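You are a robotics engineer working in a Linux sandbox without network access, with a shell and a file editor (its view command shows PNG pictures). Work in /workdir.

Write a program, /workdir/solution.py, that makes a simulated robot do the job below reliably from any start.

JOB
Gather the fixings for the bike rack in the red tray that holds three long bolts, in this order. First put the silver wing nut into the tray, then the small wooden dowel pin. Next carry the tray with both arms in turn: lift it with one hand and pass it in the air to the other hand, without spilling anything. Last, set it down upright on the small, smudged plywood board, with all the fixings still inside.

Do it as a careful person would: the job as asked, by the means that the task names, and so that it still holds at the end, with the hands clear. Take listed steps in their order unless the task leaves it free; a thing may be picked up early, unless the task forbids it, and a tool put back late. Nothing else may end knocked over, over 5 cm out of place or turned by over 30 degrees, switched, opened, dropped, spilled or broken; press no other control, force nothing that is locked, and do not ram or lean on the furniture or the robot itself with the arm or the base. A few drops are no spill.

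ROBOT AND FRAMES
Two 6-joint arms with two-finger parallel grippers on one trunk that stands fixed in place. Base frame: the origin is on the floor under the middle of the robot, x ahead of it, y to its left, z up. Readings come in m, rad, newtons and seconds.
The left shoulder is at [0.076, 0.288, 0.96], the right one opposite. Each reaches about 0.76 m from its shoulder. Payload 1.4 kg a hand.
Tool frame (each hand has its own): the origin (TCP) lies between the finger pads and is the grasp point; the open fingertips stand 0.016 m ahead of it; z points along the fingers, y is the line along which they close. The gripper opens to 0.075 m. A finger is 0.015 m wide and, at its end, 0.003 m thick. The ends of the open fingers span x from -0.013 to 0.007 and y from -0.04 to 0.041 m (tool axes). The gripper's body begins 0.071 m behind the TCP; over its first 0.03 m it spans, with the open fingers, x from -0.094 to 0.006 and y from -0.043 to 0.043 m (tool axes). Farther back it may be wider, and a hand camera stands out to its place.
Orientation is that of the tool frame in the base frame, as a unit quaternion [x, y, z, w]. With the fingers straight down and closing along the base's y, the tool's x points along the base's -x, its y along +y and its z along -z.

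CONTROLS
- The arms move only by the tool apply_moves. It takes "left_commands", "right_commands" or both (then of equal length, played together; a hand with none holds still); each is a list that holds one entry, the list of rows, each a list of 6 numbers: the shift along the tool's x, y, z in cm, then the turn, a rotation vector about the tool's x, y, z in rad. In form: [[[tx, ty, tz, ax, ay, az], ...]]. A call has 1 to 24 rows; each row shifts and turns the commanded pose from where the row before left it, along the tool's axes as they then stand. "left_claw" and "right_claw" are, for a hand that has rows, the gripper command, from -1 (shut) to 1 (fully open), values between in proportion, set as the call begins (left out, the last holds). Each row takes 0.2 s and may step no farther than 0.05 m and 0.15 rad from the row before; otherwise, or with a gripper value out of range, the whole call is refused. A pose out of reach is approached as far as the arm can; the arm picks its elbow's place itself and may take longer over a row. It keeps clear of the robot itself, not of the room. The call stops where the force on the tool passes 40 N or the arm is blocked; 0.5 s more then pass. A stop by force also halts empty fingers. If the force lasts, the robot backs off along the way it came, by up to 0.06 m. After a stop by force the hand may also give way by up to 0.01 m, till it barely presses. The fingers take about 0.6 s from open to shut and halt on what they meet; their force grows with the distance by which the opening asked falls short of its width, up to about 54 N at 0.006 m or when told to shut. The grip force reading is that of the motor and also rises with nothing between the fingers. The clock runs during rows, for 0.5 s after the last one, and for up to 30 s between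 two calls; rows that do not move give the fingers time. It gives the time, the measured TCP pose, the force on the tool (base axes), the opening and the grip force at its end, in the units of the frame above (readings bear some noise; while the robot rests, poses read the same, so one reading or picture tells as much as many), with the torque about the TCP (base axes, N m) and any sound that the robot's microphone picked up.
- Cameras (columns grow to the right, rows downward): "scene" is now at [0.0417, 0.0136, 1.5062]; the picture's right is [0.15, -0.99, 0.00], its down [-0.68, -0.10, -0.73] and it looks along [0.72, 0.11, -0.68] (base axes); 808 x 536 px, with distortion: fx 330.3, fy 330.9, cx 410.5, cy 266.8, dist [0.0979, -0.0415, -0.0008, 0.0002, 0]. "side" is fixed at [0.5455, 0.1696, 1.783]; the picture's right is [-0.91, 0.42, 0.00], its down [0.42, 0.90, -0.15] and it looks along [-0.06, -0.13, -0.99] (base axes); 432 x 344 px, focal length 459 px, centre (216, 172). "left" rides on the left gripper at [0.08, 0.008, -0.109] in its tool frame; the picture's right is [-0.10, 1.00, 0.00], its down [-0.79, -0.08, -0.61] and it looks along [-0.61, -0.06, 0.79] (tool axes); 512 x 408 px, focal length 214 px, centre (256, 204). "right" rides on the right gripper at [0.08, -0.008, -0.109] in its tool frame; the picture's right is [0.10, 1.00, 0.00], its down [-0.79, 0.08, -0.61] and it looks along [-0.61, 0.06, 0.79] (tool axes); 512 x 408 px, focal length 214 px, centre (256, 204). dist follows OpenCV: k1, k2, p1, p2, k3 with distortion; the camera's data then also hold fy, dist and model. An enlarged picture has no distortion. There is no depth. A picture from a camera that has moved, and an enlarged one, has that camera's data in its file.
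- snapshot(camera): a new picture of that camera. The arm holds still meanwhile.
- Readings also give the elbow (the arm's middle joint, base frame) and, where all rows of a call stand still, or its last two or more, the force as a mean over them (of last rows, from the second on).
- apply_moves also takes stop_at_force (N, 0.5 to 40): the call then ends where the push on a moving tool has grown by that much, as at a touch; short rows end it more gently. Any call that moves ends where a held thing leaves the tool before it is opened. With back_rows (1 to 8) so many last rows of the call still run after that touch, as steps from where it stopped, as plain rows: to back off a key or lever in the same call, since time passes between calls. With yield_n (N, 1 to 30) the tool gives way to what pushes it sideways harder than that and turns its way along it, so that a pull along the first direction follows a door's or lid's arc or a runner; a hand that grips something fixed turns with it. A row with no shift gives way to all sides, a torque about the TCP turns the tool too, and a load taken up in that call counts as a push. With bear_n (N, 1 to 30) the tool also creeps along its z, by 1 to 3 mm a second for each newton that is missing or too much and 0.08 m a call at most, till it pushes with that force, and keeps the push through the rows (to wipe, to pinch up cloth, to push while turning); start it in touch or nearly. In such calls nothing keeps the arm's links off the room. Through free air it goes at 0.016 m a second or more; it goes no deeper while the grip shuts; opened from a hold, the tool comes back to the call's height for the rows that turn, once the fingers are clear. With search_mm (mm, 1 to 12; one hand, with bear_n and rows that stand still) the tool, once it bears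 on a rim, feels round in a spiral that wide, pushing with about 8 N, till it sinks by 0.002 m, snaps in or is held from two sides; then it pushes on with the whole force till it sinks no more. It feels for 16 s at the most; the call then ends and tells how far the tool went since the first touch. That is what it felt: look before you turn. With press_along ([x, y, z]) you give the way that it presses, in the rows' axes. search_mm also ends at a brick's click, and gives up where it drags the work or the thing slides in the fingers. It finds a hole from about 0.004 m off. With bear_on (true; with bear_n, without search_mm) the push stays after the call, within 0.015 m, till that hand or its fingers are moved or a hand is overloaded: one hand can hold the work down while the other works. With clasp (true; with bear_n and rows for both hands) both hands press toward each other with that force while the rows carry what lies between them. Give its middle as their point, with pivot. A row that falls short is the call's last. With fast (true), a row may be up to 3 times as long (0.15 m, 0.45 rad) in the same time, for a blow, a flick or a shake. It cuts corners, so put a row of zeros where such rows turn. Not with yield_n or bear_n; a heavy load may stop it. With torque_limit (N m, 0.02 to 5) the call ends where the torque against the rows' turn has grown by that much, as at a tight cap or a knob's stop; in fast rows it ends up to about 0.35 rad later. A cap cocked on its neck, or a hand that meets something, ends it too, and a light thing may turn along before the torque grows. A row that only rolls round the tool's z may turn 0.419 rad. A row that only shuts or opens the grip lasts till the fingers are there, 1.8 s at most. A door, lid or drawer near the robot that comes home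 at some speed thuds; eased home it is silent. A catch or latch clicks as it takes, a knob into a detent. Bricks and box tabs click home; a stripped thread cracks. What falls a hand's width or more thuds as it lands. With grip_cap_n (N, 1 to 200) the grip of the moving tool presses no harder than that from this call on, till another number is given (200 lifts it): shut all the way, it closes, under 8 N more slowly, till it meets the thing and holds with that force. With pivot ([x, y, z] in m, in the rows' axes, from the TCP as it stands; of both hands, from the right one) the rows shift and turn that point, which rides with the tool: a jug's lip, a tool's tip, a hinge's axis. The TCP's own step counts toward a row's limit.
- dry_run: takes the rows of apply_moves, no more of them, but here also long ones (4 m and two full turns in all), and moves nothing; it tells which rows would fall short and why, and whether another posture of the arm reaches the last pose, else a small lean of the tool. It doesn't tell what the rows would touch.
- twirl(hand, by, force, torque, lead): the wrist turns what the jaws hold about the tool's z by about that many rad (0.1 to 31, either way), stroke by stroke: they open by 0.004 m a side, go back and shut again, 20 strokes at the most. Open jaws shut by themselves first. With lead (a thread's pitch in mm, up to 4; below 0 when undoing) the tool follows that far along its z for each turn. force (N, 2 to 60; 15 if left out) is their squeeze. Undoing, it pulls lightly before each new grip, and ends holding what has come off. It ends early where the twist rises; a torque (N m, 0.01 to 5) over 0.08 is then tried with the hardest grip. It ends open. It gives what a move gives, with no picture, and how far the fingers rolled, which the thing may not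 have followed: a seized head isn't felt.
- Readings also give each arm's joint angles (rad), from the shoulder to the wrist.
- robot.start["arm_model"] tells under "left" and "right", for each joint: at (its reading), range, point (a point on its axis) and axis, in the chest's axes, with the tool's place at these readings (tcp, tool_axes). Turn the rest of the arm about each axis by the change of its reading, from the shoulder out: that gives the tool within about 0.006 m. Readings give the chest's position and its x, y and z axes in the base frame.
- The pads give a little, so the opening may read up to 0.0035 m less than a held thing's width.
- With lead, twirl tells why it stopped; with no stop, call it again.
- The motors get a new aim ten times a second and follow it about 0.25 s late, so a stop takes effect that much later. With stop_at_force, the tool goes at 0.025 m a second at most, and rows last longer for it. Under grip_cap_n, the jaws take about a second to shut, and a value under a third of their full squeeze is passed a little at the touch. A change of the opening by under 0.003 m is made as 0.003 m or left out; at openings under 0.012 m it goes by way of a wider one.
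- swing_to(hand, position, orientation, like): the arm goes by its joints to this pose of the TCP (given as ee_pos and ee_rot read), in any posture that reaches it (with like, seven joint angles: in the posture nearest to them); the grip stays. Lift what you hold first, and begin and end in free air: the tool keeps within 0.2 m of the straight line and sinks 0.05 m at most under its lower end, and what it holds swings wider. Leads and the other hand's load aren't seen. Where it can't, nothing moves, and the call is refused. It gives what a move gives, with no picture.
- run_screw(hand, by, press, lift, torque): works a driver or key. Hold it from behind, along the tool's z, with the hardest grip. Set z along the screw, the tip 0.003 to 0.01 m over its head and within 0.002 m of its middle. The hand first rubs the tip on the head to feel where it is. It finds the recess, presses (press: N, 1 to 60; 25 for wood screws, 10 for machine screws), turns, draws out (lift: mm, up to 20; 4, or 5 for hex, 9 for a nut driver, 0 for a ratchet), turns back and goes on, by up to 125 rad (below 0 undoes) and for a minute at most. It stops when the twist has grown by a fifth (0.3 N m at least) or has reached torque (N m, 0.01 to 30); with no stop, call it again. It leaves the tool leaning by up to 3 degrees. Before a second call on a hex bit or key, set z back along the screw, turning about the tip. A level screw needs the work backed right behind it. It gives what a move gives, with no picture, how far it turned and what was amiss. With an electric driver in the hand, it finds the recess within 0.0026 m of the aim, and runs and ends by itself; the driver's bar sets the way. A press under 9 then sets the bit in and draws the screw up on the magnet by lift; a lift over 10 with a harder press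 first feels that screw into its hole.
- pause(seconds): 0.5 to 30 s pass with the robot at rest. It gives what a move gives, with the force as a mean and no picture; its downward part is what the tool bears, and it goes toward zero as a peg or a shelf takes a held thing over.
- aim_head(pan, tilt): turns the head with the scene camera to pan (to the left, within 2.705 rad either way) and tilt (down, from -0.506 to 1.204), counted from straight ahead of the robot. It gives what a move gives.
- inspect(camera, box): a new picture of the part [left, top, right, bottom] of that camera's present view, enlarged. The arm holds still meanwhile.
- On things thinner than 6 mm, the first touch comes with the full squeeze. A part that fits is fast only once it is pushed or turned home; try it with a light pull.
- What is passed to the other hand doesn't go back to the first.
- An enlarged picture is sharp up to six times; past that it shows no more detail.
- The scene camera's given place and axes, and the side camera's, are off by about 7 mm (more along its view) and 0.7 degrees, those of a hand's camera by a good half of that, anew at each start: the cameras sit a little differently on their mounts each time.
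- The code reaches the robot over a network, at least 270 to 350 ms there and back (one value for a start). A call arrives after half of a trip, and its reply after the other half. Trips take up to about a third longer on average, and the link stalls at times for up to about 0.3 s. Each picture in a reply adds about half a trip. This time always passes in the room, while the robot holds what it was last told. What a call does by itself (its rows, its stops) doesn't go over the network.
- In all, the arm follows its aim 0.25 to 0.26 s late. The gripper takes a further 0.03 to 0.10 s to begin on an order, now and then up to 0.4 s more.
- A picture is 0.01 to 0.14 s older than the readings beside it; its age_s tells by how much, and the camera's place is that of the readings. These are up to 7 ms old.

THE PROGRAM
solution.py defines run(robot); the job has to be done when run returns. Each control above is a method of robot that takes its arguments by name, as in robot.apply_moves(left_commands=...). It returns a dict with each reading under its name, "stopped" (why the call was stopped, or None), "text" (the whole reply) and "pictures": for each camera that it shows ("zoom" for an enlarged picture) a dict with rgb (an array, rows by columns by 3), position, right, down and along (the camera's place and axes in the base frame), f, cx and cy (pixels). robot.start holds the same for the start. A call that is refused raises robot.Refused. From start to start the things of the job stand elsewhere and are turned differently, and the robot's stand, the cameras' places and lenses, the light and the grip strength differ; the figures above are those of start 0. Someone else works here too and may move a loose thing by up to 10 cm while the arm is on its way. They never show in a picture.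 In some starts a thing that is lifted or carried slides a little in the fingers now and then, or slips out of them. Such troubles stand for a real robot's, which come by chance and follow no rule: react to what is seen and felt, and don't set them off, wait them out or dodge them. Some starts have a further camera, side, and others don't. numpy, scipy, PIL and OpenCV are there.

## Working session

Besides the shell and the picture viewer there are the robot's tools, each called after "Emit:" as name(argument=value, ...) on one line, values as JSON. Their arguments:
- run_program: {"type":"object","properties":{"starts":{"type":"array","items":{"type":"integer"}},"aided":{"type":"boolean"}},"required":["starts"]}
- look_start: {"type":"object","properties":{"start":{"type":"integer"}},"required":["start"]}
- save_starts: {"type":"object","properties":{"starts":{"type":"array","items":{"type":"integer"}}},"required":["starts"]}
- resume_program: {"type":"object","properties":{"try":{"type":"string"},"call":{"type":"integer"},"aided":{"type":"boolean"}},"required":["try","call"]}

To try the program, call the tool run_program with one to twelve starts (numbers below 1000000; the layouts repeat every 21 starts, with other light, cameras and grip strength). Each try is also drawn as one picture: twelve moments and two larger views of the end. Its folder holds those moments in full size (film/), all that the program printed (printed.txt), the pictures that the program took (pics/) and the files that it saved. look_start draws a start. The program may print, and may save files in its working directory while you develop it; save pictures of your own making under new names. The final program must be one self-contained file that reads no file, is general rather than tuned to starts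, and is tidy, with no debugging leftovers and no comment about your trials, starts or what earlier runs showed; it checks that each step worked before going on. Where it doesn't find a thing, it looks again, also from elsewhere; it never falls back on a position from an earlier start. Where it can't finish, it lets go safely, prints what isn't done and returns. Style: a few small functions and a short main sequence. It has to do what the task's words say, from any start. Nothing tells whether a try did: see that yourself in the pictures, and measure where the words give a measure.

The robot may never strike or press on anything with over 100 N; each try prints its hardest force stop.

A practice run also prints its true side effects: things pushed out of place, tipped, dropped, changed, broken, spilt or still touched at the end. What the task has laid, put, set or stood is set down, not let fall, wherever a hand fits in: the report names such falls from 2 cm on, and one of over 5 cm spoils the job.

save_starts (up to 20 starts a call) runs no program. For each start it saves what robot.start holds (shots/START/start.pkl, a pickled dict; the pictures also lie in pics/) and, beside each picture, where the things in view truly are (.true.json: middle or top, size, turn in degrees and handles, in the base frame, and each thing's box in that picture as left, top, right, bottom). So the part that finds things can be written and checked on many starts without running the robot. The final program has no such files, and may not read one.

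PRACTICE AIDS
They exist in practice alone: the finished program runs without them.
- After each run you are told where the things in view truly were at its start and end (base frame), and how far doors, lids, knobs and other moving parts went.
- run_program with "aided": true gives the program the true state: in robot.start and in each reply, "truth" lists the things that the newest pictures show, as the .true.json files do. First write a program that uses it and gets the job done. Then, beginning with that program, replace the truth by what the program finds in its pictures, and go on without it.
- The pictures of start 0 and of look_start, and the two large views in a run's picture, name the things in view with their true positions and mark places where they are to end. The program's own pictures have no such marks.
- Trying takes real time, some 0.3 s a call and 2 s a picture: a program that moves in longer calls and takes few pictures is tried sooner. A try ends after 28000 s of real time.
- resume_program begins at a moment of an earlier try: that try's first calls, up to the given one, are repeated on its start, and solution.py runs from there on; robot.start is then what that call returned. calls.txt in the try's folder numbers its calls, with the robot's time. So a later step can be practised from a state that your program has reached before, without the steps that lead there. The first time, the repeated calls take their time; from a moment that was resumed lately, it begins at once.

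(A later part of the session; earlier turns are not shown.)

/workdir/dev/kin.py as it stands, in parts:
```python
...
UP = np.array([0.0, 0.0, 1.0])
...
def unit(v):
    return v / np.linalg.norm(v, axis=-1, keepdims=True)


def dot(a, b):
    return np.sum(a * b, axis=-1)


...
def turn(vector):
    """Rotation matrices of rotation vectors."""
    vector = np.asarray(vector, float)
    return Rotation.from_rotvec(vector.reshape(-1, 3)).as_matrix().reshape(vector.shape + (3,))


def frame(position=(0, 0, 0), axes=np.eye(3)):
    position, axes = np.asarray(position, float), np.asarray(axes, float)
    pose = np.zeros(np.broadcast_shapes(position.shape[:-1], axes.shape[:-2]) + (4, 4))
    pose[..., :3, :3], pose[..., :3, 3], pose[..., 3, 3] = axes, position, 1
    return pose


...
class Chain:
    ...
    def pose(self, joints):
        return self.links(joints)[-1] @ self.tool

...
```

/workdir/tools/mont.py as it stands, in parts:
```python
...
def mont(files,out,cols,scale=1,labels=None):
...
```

Emit:
run_program(starts=[0,1,2,4,8,13], aided=true)

```text
start 0: the program ran to its end; ended at 126 s after 91 calls; force stops 0; side effects: none; picture: runs/004_start0/film.png
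truly, at the start (base frame, m): wing nut middle [0.604, 0.082, 0.772], turned 129.0 degrees; bolt tray middle [0.587, 0.252, 0.782], turned -117.0 degrees; dowel pin middle [0.549, 0.029, 0.767], turned 102.0 degrees; rough plywood blank middle [0.628, -0.113, 0.771], turned -136.0 degrees; long bolt middle [0.561, 0.262, 0.773], turned -117.0 degrees
truly, at the end (base frame, m): wing nut middle [0.604, 0.082, 0.772], turned 129.0 degrees; bolt tray middle [0.587, 0.252, 0.782], turned -117.0 degrees; dowel pin middle [0.549, 0.029, 0.767], turned 102.0 degrees; rough plywood blank middle [0.628, -0.113, 0.771], turned -136.0 degrees; long bolt middle [0.561, 0.262, 0.773], turned -117.0 degrees
0.1  2.3] dq [0 0 0 0 0 0] lag [-1  2  6 -6 -3  1] None [-0.8, 1.4, -0.2] []
right  err mm [-0.2  0.1  2.3] dq [0 0 0 0 0 0] lag [-1  2  6 -6 -3  1] None [-0.3, 0.0, 0.4] []
right  err mm [-0.2  0.1  2.3] dq [0 0 0 0 0 0] lag [-1  2  6 -6 -3  1] None [-0.5, -0.3, 0.9] []
right  err mm [-0.2  0.1  2.2] dq [0 0 0 0 0 0] lag [-1  2  6 -6 -3  1] None [-0.7, 0.9, -0.1] []
right rough plywood blank err mm [ 1.  -5.8  5.8] dq [1008  937 -954 -222  -38  -69] lag [ 10  19 -18   8  -2   3] None [-11.8, -3.5, -2.4] []
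right rough plywood blank err mm [ -2.3  -5.  -11.2] dq [  -1 -123  234  -56  -31   18] lag [  7 -17  -8  -3  -2  12] None [12.7, 2.1, 0.2] []
right rough plywood blank err mm [-2.1 -2.1  3.1] dq [  13  125 -125  -84   79  150] lag [  3  20 -27   7   1   6] None [-14.1, -5.1, -1.4] []
right rough plywood blank err mm [ 1.8 -2.7  4.9] dq [ 84  11 -39 177 253 744] lag [ 8  8  5 -2  9 12] None [1.4, 0.2, 0.8] []
right rough plywood blank err mm [-2.5  1.  -9.8] dq [ -65 -117  169 -180 -416 -862] lag [ -5 -13  -9   6  -9  -7] None [-1.6, -0.4, -1.0] []
right rough plywood blank err mm [-0.6  2.   2. ] dq [ -35   16   15  123 -194 -826] lag [-6  6 -5  2 -5 -1] None [-3.7, -1.4, -0.8] []
right small err mm [-0.2  1.6  3.5] dq [  0  -2 -16  18   0   0] lag [-4  3  6 -6 -5 -1] None [-8.1, -0.9, -1.5] []
right small err mm [-1.   1.5  1.2] dq [  0  -1 -17  19   0   0] lag [-4  3  0 -1 -5 -1] None [-3.5, 0.3, -1.3] []
right small err mm [-1.7  1.5 -1.2] dq [  0  -1 -18  19   0   0] lag [-6  3 -7  0 -5 -1] None [-9.4, -1.9, -2.3] []
right small err mm [-1.7  0.9 -0.7] dq [  0   0 -20  20   0   0] lag [-4  2 -5 -1 -5  0] None [-5.6, -1.4, -1.9] []
right small err mm [0.4 1.6 4.3] dq [  0   0  20 -20   0   0] lag [ -4   3  12 -10  -5  -1] None [3.8, 0.8, 1.0] []
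right small err mm [-0.8  1.2  3.8] dq [  0   1  18 -19   0   0] lag [ -4   3  10 -14  -5  -1] None [3.2, 1.4, 2.4] []
right small err mm [0.1 1.5 5.3] dq [  0   1  17 -19   0   0] lag [ -4   3  13 -13  -5  -1] None [0.0, 0.2, 0.7] []
right small err mm [0.8 1.9 7.1] dq [  0   2  16 -18   0   0] lag [ -6   4  16 -14  -5  -1] None [0.8, 0.3, 1.7] []
right small err mm [1.  1.6 7.5] dq [  0   2  16 -18   0   0] lag [ -4   7  16 -14  -5  -1] None [0.3, 1.5, 1.9] []
right  err mm [-0.8  1.  -1.4] dq [   0    4 -206  202    0    0] lag [ -4   8 -21  15  -5   0] None [-11.2, -2.3, -2.9] []
right park err mm [ 0.3 -0.1  2. ] dq [-1003  -856   891    57   347   845] lag [ 0 -2  9 -6  3  9] None [-3.9, 4.2, -4.5] []

start 1: the program ran to its end; ended at 126 s after 97 calls; force stops 0; side effects: none; picture: runs/004_start1/film.png
truly, at the start (base frame, m): wing nut middle [0.535, -0.02, 0.772], turned 59.0 degrees; bolt tray middle [0.56, 0.191, 0.782], turned 67.0 degrees; dowel pin middle [0.423, 0.243, 0.767], turned 57.0 degrees; rough plywood blank middle [0.594, -0.179, 0.771], turned -136.0 degrees; long bolt middle [0.535, 0.204, 0.773], turned 67.0 degrees; long bolt middle [0.559, 0.189, 0.773], turned -113.0 degrees; long bolt middle [0.587, 0.182, 0.773], turned 67.0 degrees
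truly, at the end (base frame, m): wing nut middle [0.535, -0.02, 0.772], turned 59.0 degrees; bolt tray middle [0.56, 0.191, 0.782], turned 67.0 degrees; dowel pin middle [0.423, 0.243, 0.767], turned 57.0 degrees; rough plywood blank middle [0.594, -0.179, 0.771], turned -136.0 degrees; plywood strip middle [0.665, 0.583, 0.784], turned -90.0 degrees; plywood strip middle [0.665, 0.584, 0.769], turned -90.0 degrees
0 0 0 0 0 0] lag [ 2  3  5 -2 -1  8] None [0.5, -0.6, 1.1] []
right rough plywood blank err mm [-1.2 -0.6  5.2] dq [1022  726 -606 -238   96  293] lag [ 0 11  0 -8  1 -8] None [-11.8, -3.1, -1.4] []
right rough plywood blank err mm [0.1 1.6 4.7] dq [-101  153 -160   59   51  247] lag [-3 12 -3  2  5  8] None [0.3, 0.2, 0.9] []
right rough plywood blank err mm [-1.1 -2.2 -7.2] dq [   39   -57    34   183  -153 -1316] lag [  1 -16   3  -2  -9  -6] None [-4.4, -1.2, -1.4] []
right rough plywood blank err mm [-1.   2.  -6.9] dq [ -43 -277  462 -556  -69  938] lag [ -4 -16   4  -4   7  10] None [1.9, 1.4, -0.1] []
right rough plywood blank err mm [-0.  -0.6  2.2] dq [ -19  344 -657  683 -280 -755] lag [ -2  14 -19  13  -8  -9] None [-12.2, -0.1, -1.7] []
right rough plywood blank err mm [-1.4  2.3 -5.9] dq [  -7 -160  457 -546  134  412] lag [ -3 -13   2  -1  11   8] None [12.9, 1.2, -0.5] []
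right wing nut err mm [-1.5  1.7  5.7] dq [ 369  -10 -133  257  377  650] lag [ -4  29 -32  24   7   5] None [-4.1, -2.7, -0.8] []
right wing nut err mm [-0.5 -1.2 -3.8] dq [  23  -38   85 -252   10 -199] lag [  2 -14  16 -19   0  -7] None [-3.3, -1.9, -0.9] []
right small err mm [-0.  -1.  -5.2] dq [  0  -2 -17  19   0   0] lag [  2 -15  11  -8   4  -5] None [7.5, 4.5, 0.5] []
right small err mm [ -1.5  -1.4 -10.6] dq [  0  -1 -17  19   0   0] lag [  2 -16  -7   3   2  -5] None [2.8, 0.9, -1.7] []
right small err mm [ -1.8  -0.9 -12.1] dq [  0  -1 -18  19   0   0] lag [  0 -17 -11   7   2  -5] None [-1.2, -0.7, -3.5] []
right small err mm [ -2.1  -1.  -13.4] dq [  0   0 -19  20   0   0] lag [  0 -18 -16  10   2  -5] None [-5.5, -4.0, -2.9] []
right small err mm [-0.9 -0.2 -7.8] dq [  0   0  19 -20   0   0] lag [  0 -13  -1   2   2  -5] None [10.9, 6.8, 0.6] []
right small err mm [-0.7  0.  -6.2] dq [  0   1  18 -19   0   0] lag [  0 -14   3  -4   2  -5] None [6.0, 2.9, 0.7] []
right small err mm [ 0.1 -0.3 -3.4] dq [  0   1  17 -19   0   0] lag [  2 -13  11  -8   2  -5] None [7.6, 4.5, 1.6] []
right small err mm [ 0.3  0.5 -2. ] dq [  0   2  17 -19   0   0] lag [  0 -11  13 -10   2  -5] None [3.7, 2.0, 0.4] []
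right small err mm [ 0.5 -0.4 -1. ] dq [  0   2  16 -18   0   0] lag [ 2 -7 10 -9  2 -5] None [5.3, 3.3, 2.2] []
right  err mm [-0.1 -0.4 -7.9] dq [   0   -1 -197  198    0    0] lag [  2 -12  -4   4   2  -5] None [-9.2, -6.1, -4.0] []
right park err mm [ 0.2  3.5 -1.8] dq [-1281  -682   700   229  -167  -270] lag [-12  15 -25  17 -10 -12] None [-0.3, 1.9, -0.1] []

start 2: the program ran to its end; ended at 124 s after 97 calls; force stops 0; side effects: none; picture: runs/004_start2/film.png
truly, at the start (base frame, m): wing nut middle [0.567, 0.032, 0.772], turned 12.0 degrees; bolt tray middle [0.674, 0.163, 0.782], turned -97.0 degrees; dowel pin middle [0.55, 0.241, 0.767], turned 32.0 degrees; rough plywood blank middle [0.543, -0.076, 0.771], turned -3.0 degrees; long bolt middle [0.646, 0.164, 0.773], turned -97.0 degrees; long bolt middle [0.674, 0.165, 0.773], turned 83.0 degrees; long bolt middle [0.702, 0.157, 0.773], turned -97.0 degrees
truly, at the end (base frame, m): wing nut middle [0.56, 0.132, 0.772], turned 9.0 degrees; bolt tray middle [0.674, 0.163, 0.782], turned -97.0 degrees; dowel pin middle [0.55, 0.241, 0.767], turned 32.0 degrees; rough plywood blank middle [0.543, -0.076, 0.771], turned -3.0 degrees
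truly, parts that move: top bench drawer slides from 0 (shut) to 400 (open) mm: 0 at the start, 0 to 0 on the way, 0 at the end
0 0 0 0 0 0] lag [ 0  3 -1 -3 -3 -1] None [-1.8, 2.2, -2.1] []
right rough plywood blank err mm [-2.1  0.2  4. ] dq [1215  684 -508  -70  498 1582] lag [  0  17 -17   7   6   8] None [-8.5, -5.6, -1.6] []
right rough plywood blank err mm [-2.7 -1.2  3.9] dq [   2  113  -58 -384 -143 -798] lag [ -1  13  -9 -10  -5   0] None [-7.9, -4.4, -0.2] []
right rough plywood blank err mm [-0.3  0.4  4.2] dq [  87   99 -284  421   53  207] lag [  3  15 -13   7  11   4] None [-7.7, -5.9, -1.7] []
right rough plywood blank err mm [0.2 2.  6. ] dq [-117   26 -150  125 -218 -139] lag [ -2  21 -20  15   1  -1] None [-3.9, -2.5, -0.8] []
right rough plywood blank err mm [-1.1  1.1  0.7] dq [   -6  -177   396  -293  -512 -1335] lag [-3  1  1 -3 -4 -4] None [-10.3, -3.7, -2.0] []
right rough plywood blank err mm [-1.2  2.7  4.9] dq [ -39  181 -346  123  163  283] lag [-3  9  0 -3  8  2] None [-11.1, -3.7, -3.0] []
right wing nut err mm [-2.4 -0.1 -9. ] dq [ 164  -59  114 -164  243  244] lag [  0 -12  -8   3   8   7] None [-2.8, -1.7, -1.4] []
right wing nut err mm [-1.1 -0.4 -8.3] dq [  95  -73  237 -248   97   41] lag [  4 -20  11 -10  19   8] None [5.0, 3.3, -0.2] []
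right small err mm [ -2.4  -0.3 -12.5] dq [  0  -3 -15  18   0   0] lag [  3 -20  -4   2  19   8] None [2.0, 1.4, -2.5] []
right small err mm [ -1.9  -0.3 -10.5] dq [  0  -2 -16  18   0   0] lag [  1 -17  -3   1  12   8] None [6.9, 5.3, -1.8] []
right small err mm [ -1.7  -0.9 -11.8] dq [  0  -2 -16  18   0   0] lag [  3 -15 -12  11  10   6] None [4.7, 3.5, -1.7] []
right small err mm [ -0.9  -0.1 -10.5] dq [  0  -1 -17  19   0   0] lag [  3 -16  -3   5  10   6] None [-1.1, -0.4, -1.9] []
right small err mm [-0.9  0.3 -6.2] dq [  0   1  17 -19   0   0] lag [  1 -15   7  -5   8   4] None [10.0, 6.6, -0.8] []
right small err mm [-0.8  0.2 -4.7] dq [  0   2  16 -18   0   0] lag [  1 -13   9  -8  10   4] None [8.1, 5.4, 0.7] []
right small err mm [-0.7  0.3 -4.1] dq [  0   2  16 -18   0   0] lag [  1 -11   6  -7   8   4] None [5.2, 3.7, 0.3] []
right small err mm [-1.  -0.8 -3.3] dq [  0   3  15 -18   0   0] lag [ 3 -6  4 -6 10  4] None [9.5, 6.4, -0.1] []
right small err mm [-0.5  0.8 -0.6] dq [  0   3  14 -17   0   0] lag [ 1 -5  9 -9  8  4] None [3.6, 2.0, 0.8] []
right  err mm [ -1.5  -0.3 -11.1] dq [   0  -11 -179  190    0    0] lag [  1 -13 -14   9  10   4] None [-3.9, -4.8, -2.1] []
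right park err mm [ 0.6 -1.  -1.3] dq [-1402  -785   765   318  -181   -84] lag [-1 -2 -3  7 -6 -3] None [-5.0, 4.6, -3.6] []

start 4: the program ran to its end; ended at 116 s after 97 calls; force stops 0; side effects: none; picture: runs/004_start4/film.png
truly, at the start (base frame, m): wing nut middle [0.537, -0.03, 0.772], turned 125.0 degrees; bolt tray middle [0.583, 0.14, 0.782], turned 101.0 degrees; dowel pin middle [0.486, 0.16, 0.767], turned 62.0 degrees; rough plywood blank middle [0.496, -0.163, 0.771], turned -8.0 degrees; long bolt middle [0.555, 0.137, 0.773], turned 101.0 degrees; long bolt middle [0.583, 0.138, 0.773], turned -79.0 degrees; long bolt middle [0.61, 0.148, 0.773], turned 101.0 degrees
truly, at the end (base frame, m): wing nut middle [0.537, -0.03, 0.772], turned 125.0 degrees; bolt tray middle [0.583, 0.14, 0.782], turned 101.0 degrees; dowel pin middle [0.486, 0.16, 0.767], turned 62.0 degrees; rough plywood blank middle [0.496, -0.163, 0.771], turned -8.0 degrees
truly, parts that move: bench cupboard door turns from 0 (shut) to 105 (open) degrees: 0 at the start, 0 to 0 on the way, 0 at the end
[  4   8 -13   6   1   2] None [0.4, 1.1, -1.2] []
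right rough plywood blank err mm [-1.3  2.   5.4] dq [1162  622 -391 -250  409 1034] lag [ -2  21 -17  10   7   1] None [-8.2, -5.5, -2.1] []
right rough plywood blank err mm [ 1.3 -2.5 -2.9] dq [  17 -360  607 -434   -2 -581] lag [  3 -17  16 -14  -9  -7] None [5.3, 1.9, -0.3] []
right rough plywood blank err mm [-1.  -0.4  2.9] dq [ -43  232 -403  476 -195  512] lag [ -4  13 -10   3  -6   9] None [-6.2, -2.8, -1.9] []
right rough plywood blank err mm [-1.7  0.9  5.6] dq [ -50    2    7 -298   11 -222] lag [ -4  11   5 -14  -2  -8] None [-6.7, -2.2, 0.0] []
right rough plywood blank err mm [ 0.9  1.1 -4.6] dq [ -83 -153  280  -19 -173 -564] lag [ -5 -16   5   4  -8 -10] None [6.8, 2.5, -0.3] []
right rough plywood blank err mm [-0.4 -0.6  2.2] dq [  88   92 -120  167  251  880] lag [ 2  9 -7  5  4  6] None [-4.8, -2.7, -1.0] []
right wing nut err mm [ 2.6 -1.7  3.2] dq [  191   522  -974   468  -249 -1256] lag [  3  17 -20  18  -8  -9] None [-12.6, -7.3, -1.9] []
right wing nut err mm [-1.  -1.  -7.7] dq [-134 -237  527 -576 -283   31] lag [ -4 -16   7  -7 -11   7] None [7.4, 3.2, 0.2] []
right small err mm [ -1.7  -1.6 -11.8] dq [  0  -4 -13  17   0   0] lag [ -4 -20  -2   2 -11   6] None [-2.3, 0.2, -1.5] []
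right small err mm [ -0.5  -1.4 -12. ] dq [  0  -4 -14  17   0   0] lag [ -2 -23   0   3 -11   7] None [-0.4, -0.5, -1.5] []
right small err mm [ -0.9  -0.8 -10.7] dq [  0  -3 -14  18   0   0] lag [ -4 -20   1   3 -11   6] None [2.8, 1.6, -1.9] []
right small err mm [ -1.   -1.7 -11.7] dq [  0  -3 -15  18   0   0] lag [ -2 -20  -3   4 -11   6] None [-2.1, -0.2, -2.3] []
right small err mm [-0.2 -1.  -6.2] dq [  0   3  15 -18   0   0] lag [ -2 -17  12  -9 -11   6] None [8.0, 3.9, 0.3] []
right small err mm [ 0.9 -1.  -3.7] dq [  0   3  14 -18   0   0] lag [ -2 -16  17 -13 -11   6] None [-1.7, -0.7, 0.4] []
right small err mm [ 0.8 -0.3 -2.1] dq [  0   4  14 -17   0   0] lag [ -4 -12  15 -12 -11   6] None [-2.4, -1.1, 0.4] []
right small err mm [1.7 0.2 0.9] dq [  0   4  13 -17   0   0] lag [ -4  -8  20 -14 -11   6] None [1.9, 1.9, 1.7] []
right small err mm [ 0.9 -0.9  1.2] dq [  0   4  13 -17   0   0] lag [ -2  -4  14 -15 -11   6] None [3.0, 1.5, 0.0] []
right  err mm [  0.1  -1.5 -11.3] dq [   0  -25 -155  180    0    0] lag [ -2 -22  -1   3 -11   6] None [-2.5, -0.4, -3.1] []
right park err mm [1.7 3.2 0.2] dq [-1149  -700   610   303   232   166] lag [-8  6 -7  5  3 -8] None [-3.6, 3.9, -3.0] []

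start 8: the program ran to its end; ended at 138 s after 95 calls; force stops 0; side effects: none; picture: runs/004_start8/film.png
truly, at the start (base frame, m): wing nut middle [0.464, 0.092, 0.772], turned 157.0 degrees; bolt tray middle [0.483, 0.217, 0.782], turned 177.0 degrees; dowel pin middle [0.553, 0.048, 0.767], turned 121.0 degrees; rough plywood blank middle [0.557, -0.278, 0.771], turned 47.0 degrees; long bolt middle [0.485, 0.217, 0.773], turned -3.0 degrees; long bolt middle [0.479, 0.189, 0.773], turned 177.0 degrees; long bolt middle [0.482, 0.245, 0.773], turned 177.0 degrees; pencil middle [0.68, 0.1, 0.766], turned -78.0 degrees
truly, at the end (base frame, m): wing nut middle [0.464, 0.092, 0.772], turned 157.0 degrees; bolt tray middle [0.483, 0.217, 0.782], turned 177.0 degrees; dowel pin middle [0.553, 0.048, 0.767], turned 121.0 degrees; rough plywood blank middle [0.557, -0.278, 0.771], turned 47.0 degrees; long bolt middle [0.482, 0.245, 0.773], turned 177.0 degrees; long bolt middle [0.485, 0.217, 0.773], turned -3.0 degrees; long bolt middle [0.479, 0.189, 0.773], turned 177.0 degrees
[-0.5  0.6  0.1] dq [0 0 0 0 0 0] lag [-3  3 -4  0 -4  1] None [-1.4, -0.3, 0.4] []
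right rough plywood blank err mm [ 0.5 -1.   3.5] dq [ 787  661 -553  -17 -158 -238] lag [ 1  8  1 -1 -4 -8] None [-10.1, -0.3, -1.7] []
right rough plywood blank err mm [-2.2  1.1 -7.6] dq [ -25  -21   95 -308  -23 -103] lag [ -2 -15   2  -7  -6 -10] None [-4.2, 0.4, -0.5] []
right rough plywood blank err mm [-2.   2.5 -0.3] dq [  34  292 -444  506  634 1516] lag [ -2  10 -20   7  10  11] None [1.7, -0.3, -0.3] []
right rough plywood blank err mm [-0.2  1.1 -6.8] dq [  -7 -262  455 -575  -56 -412] lag [ -4 -17   7  -6  -8  -6] None [9.6, 0.5, -1.1] []
right rough plywood blank err mm [ 0.3 -2.2  3.7] dq [  20  204 -330  539 -233  769] lag [ 3  7  4 -5 -6  1] None [-12.0, -2.0, -1.6] []
right rough plywood blank err mm [-1.8  0.9 -6.3] dq [  -31  -353   644  -592  -574 -2317] lag [ -4 -13  -1   0  -6  -5] None [-4.5, 0.2, -1.4] []
right wing nut err mm [0.  1.1 3.4] dq [ 760  370 -662  493  316 -345] lag [  1  11  -9  10   8 -11] None [-8.9, -10.0, -1.6] []
right wing nut err mm [0.6 1.6 5.5] dq [-125   31 -124   40 -373  -69] lag [ -3  16 -11  11  -5  -9] None [-10.5, -6.8, -2.2] []
right small err mm [0.7 0.9 4.9] dq [  0   4 -27  23   0   0] lag [ -3  17 -12  11  -5  -7] None [-7.9, -5.3, 0.0] []
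right small err mm [0.6 0.8 6.7] dq [  0   5 -29  24   0   0] lag [ -3  22 -15  14  -5  -7] None [-6.9, -6.0, -2.5] []
right small err mm [0.6 0.8 4.9] dq [  0   7 -33  26   0   0] lag [ -1  17 -14  12  -5  -7] None [-7.3, -5.2, -0.2] []
right small err mm [0.5 0.7 5.2] dq [  0   9 -36  28   0   0] lag [ -1  17 -15  12  -5  -7] None [-12.4, -8.3, -3.3] []
right small err mm [-0.6 -0.3 -0.3] dq [  0  -9  36 -28   0   0] lag [-1 -2  3 -4 -5 -7] None [3.5, 2.5, 0.9] []
right small err mm [-1.1 -1.2 -6.1] dq [  0  -7  33 -26   0   0] lag [ -1 -13   6  -5  -5  -7] None [6.5, 5.2, 1.4] []
right small err mm [-0.9 -0.5 -6.7] dq [  0  -5  29 -24   0   0] lag [ -1 -16   8  -6  -5  -7] None [-1.3, -1.1, -1.3] []
right small err mm [-1.1 -0.8 -9. ] dq [  0  -4  27 -23   0   0] lag [ -1 -22   8  -5  -5  -7] None [2.1, 2.1, -0.2] []
right small err mm [-1.4 -0.5 -7.8] dq [  0  -3  25 -22   0   0] lag [ -3 -18   7  -6  -5  -7] None [8.1, 4.5, 1.0] []
right  err mm [25.5 18.8 20.2] dq [   0  153 -502  349    0    0] lag [  0  72 -99 193  -5  -5] None [-6.8, -3.8, -2.2] []
right park err mm [1.  1.6 0.8] dq [-1412 -1071  1395  -412   467  1198] lag [-5  6 -4  2  1 -1] None [-2.8, 2.7, -1.9] []

start 13: the program ran to its end; ended at 121 s after 96 calls; force stops 0; side effects: none; picture: runs/004_start13/film.png
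truly, at the start (base frame, m): wing nut middle [0.407, 0.059, 0.772], turned 4.0 degrees; bolt tray middle [0.528, 0.351, 0.782], turned -75.0 degrees; dowel pin middle [0.426, 0.214, 0.767], turned 146.0 degrees; rough plywood blank middle [0.43, -0.123, 0.771], turned 78.0 degrees; long bolt middle [0.502, 0.341, 0.773], turned -75.0 degrees; long bolt middle [0.527, 0.353, 0.773], turned 105.0 degrees; long bolt middle [0.556, 0.356, 0.773], turned -75.0 degrees
truly, at the end (base frame, m): wing nut middle [0.407, 0.059, 0.772], turned 4.0 degrees; bolt tray middle [0.528, 0.351, 0.782], turned -75.0 degrees; dowel pin middle [0.426, 0.214, 0.767], turned 146.0 degrees; rough plywood blank middle [0.43, -0.123, 0.771], turned 78.0 degrees; long bolt middle [0.502, 0.341, 0.773], turned -75.0 degrees; long bolt middle [0.527, 0.353, 0.773], turned 105.0 degrees; long bolt middle [0.556, 0.356, 0.773], turned -75.0 degrees
truly, parts that move: top bench drawer slides from 0 (shut) to 400 (open) mm: 0 at the start, 0 to 0 on the way, 0 at the end
 0] None [-1.7, 1.0, -1.1] []
right  err mm [0.1 0.8 1. ] dq [0 0 0 0 0 0] lag [-4  3  0 -1 -4  0] None [-0.5, 0.1, 1.5] []
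right rough plywood blank err mm [-1.1 -2.   1.6] dq [1120  474 -145 -313   -4  118] lag [  2  18 -21  13  -3 -10] None [-7.8, -2.7, -2.2] []
right rough plywood blank err mm [ 1.8 -0.1 -3.1] dq [148 -31  66  56  13 -71] lag [ 5 -9  1  6  6 -5] None [6.8, 5.0, 0.1] []
right rough plywood blank err mm [-1.9  1.2  2.9] dq [ -78  243 -462  458  464 1517] lag [  0  18 -17  10  10   9] None [-9.4, -5.1, -2.4] []
right rough plywood blank err mm [-0.7 -2.7 -5. ] dq [   90  -198   320  -295  -453 -2578] lag [  4 -11  -4   1  -4 -11] None [-0.2, 0.7, -1.4] []
right rough plywood blank err mm [-1.2  2.4 -2.3] dq [-115 -443  633 -579  147 1356] lag [ -5 -12   9 -11   6   4] None [3.5, 2.2, 0.4] []
right rough plywood blank err mm [-1.2 -0.2  1.7] dq [ -80  379 -442  402   87  824] lag [ 1  8 -8  2  2  4] None [-5.9, -1.5, -0.9] []
right wing nut err mm [ 2.3 -2.1  4.5] dq [  428   269  -498    13  -471 -1915] lag [  6  12  -7   6  -3 -12] None [-8.0, -7.8, -1.4] []
right wing nut err mm [ 5.8 -0.   8.5] dq [  -2   36  -27   68 -133  213] lag [ 4 14  2  8 -7  4] None [0.2, 1.4, -0.4] []
right small err mm [ 2.5 -1.2  3.5] dq [  0  -2 -16  18   0   0] lag [ 3 12 -8  8 -5  2] None [-4.8, -4.1, -0.7] []
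right small err mm [ 2.6 -1.3  2.6] dq [  0  -2 -17  19   0   0] lag [ 3  9 -6  6 -5  2] None [-2.5, -3.1, -0.9] []
right small err mm [ 2.8 -0.9  2. ] dq [  0  -1 -18  19   0   0] lag [ 3  8 -7  9 -5  2] None [-4.3, -3.9, -1.8] []
right small err mm [ 2.3 -2.1  0.6] dq [  0  -1 -18  19   0   0] lag [  4   7 -11   9  -5   2] None [2.5, 1.1, 0.5] []
right small err mm [ 3.4 -1.5  4.8] dq [  0   1  18 -19   0   0] lag [ 4  8  5 -4 -5  4] None [-0.3, -0.5, 0.7] []
right small err mm [ 3.  -1.   5.8] dq [  0   1  18 -19   0   0] lag [ 3  9  6 -4 -5  2] None [2.1, 0.8, 2.0] []
right small err mm [ 2.3 -1.2  5.8] dq [  0   2  17 -19   0   0] lag [ 3 11  4 -4 -5  2] None [1.2, 0.7, 0.5] []
right small err mm [ 2.9 -0.4  7.7] dq [  0   2  16 -18   0   0] lag [ 3 11  8 -6 -5  2] None [1.4, 0.2, 2.5] []
right small err mm [ 2.5 -0.6  7. ] dq [  0   3  15 -18   0   0] lag [ 3 14  2 -2 -5  2] None [3.2, 2.2, 1.8] []
right  err mm [ 3.  -1.7  3.7] dq [   0   -4 -191  195    0    0] lag [ 4 10 -4  3 -5  4] None [-6.1, -5.4, -2.2] []
right park err mm [-0.7  1.4 -0.6] dq [-1512  -727   730    12   350   537] lag [  0   8 -11   5   1   5] None [-1.2, 1.5, -1.1] []
```

```bash
cd /workdir; ls runs/004_start0; cat > dev/vis0.py <<'E'
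import cv2
from scipy.optimize import least_squares

def cam_pose(pic):
    return frame(pic["position"], Rotation.from_matrix(np.array([pic["right"], pic["down"], pic["along"]]).T).as_matrix())
def to_px(pic, pts):
    z=np.maximum(pts[...,2:],1e-3)
    return pts[...,:2]/z*[pic['f'],pic.get('fy',pic['f'])]+[pic['cx']-0.5,pic['cy']-0.5]
def carry(pose,pts): return pts@pose[:3,:3].T+pose[:3,3]
def ring(l,w,r,z):
    a=np.linspace(0,np.pi/2,5); q=np.stack([l/2-r+r*np.cos(a),w/2-r+r*np.sin(a),z+0*a],1)
    return np.concatenate([q*[sx,sy,1] for sx in(1,-1) for sy in(1,-1)])
def hull_dist(px,pts):
    h=cv2.convexHull(px.astype(np.float32),returnPoints=False)[:,0]; h=px[h]
    e=np.roll(h,-1,0)-h; n=unit(np.stack([e[:,1],-e[:,0]],1)+1e-12)
    return (pts@n.T-dot(n,h)).max(1)
def redness(rgb):
    f=cv2.GaussianBlur(rgb.astype(np.float32),(0,0),0.7)
    return (f[...,0]-1.9*f[...,1])/(f.sum(-1)+30), f
def red_edge(rgb):
    r,f=redness(rgb); m=((r>0.03)&(f[...,0]>35)).astype(np.uint8)
    k=max(3,rgb.shape[1]//130)|1
    o=cv2.morphologyEx(m,cv2.MORPH_OPEN,np.ones((k,k),np.uint8))
    cs,_=cv2.findContours(o,cv2.RETR_EXTERNAL,cv2.CHAIN_APPROX_NONE)
    c=max(cs,key=cv2.contourArea)[:,0]
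    dark=cv2.dilate(((f.max(-1)<75)&(f[...,0]<1.35*f[...,1]+3)).astype(np.uint8),np.ones((7,7),np.uint8))
    keep=(dark[c[:,1],c[:,0]]==0)&(c.min(1)>2)&(c[:,0]<rgb.shape[1]-3)&(c[:,1]<rgb.shape[0]-3)
    return c[keep].astype(float)
E
cat > tools/t_tray.py <<'E'
exec(open('dev/kin.py').read()); exec(open('dev/vis0.py').read())
import pickle,sys
sys.path.insert(0,'tools'); from mont import mont
data=[]
for s in (0,1,2,4,8,13):
    L=pickle.load(open(f'runs/004_start{s}/log.pkl','rb'))
    t=L['T']['bolt tray']; P=frame([*t['centre'][:2],0.762],turn(UP*np.radians(t['yaw'])))
    for e in L['log']:
        if e['kind']=='zoom' and e['tag']=='bolt tray':
            data.append((e['pic'],P,red_edge(e['pic']['rgb'])[::3]))
def parts(g):
    return [np.vstack([ring(.16,.11,g[0],.04),ring(.16,.11,g[0],.04-g[1])]),np.vstack([ring(.16-2*g[2],.11-2*g[2],g[4],.037),ring(.16-2*g[3],.11-2*g[3],g[4],0.001)])]
def res(x):
    out=[]
    for i,(pic,P,pts) in enumerate(data):
        v=x[5+6*i:11+6*i]; M=np.linalg.inv(cam_pose(pic))@P@frame(v[:3],turn(v[3:]))
        out+= [np.min([hull_dist(to_px(pic,carry(M,p)),pts) for p in parts(x[:5])],0)+0.5, v[3:5]*300]
    return np.concatenate(out)
x0=np.r_[.009,.003,.003,.007,.007,np.zeros(6*len(data))]
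s=least_squares(res,x0,x_scale=0.01); s=least_squares(res,s.x,loss='cauchy',x_scale=0.01)
print(np.round(s.x[:5]*1000,1)); print(np.round(s.x[5:].reshape(-1,6)*1000,1)); print(np.percentile(abs(s.fun),[50,90,99]))
ims=[]
for i,(pic,P,pts) in enumerate(data):
    v=s.x[5+6*i:11+6*i]; M=np.linalg.inv(cam_pose(pic))@P@frame(v[:3],turn(v[3:])); im=pic['rgb'][...,::-1].copy()
    for p in parts(s.x[:5]):
        px=to_px(pic,carry(M,p)); cv2.polylines(im,[(cv2.convexHull(px.astype(np.float32))*16).astype(int)],True,(0,255,0),1,cv2.LINE_AA,4)
    for p in pts.astype(int): im[p[1],p[0]]=(255,255,0)
    ims.append(im[70:470,150:660])
mont(ims,'view/a.png',3,1.1)
E
python3 tools/t_tray.py
```

```text
calls.txt
film
film.png
log.pkl
pics
printed.txt
solution.py
[-7.2  3.7  0.8  7.1 -5.1]
[[-32.   38.6 -46.  -24.4  40.1  10.3]
 [ 12.9 -22.4 -49.   31.  -20.2  15. ]
 [ -0.2  27.  -36.7 -20.8   5.6   8.3]
 [ -2.5 -39.  -29.7  21.2   2.4  11.5]
 [-21.8   1.3 -39.8  46.5  48.1 -26.8]
 [-21.6  31.8 -34.7 -18.   18.1  22.1]]
[  0.33288511   1.57741032 125.99311156]
```

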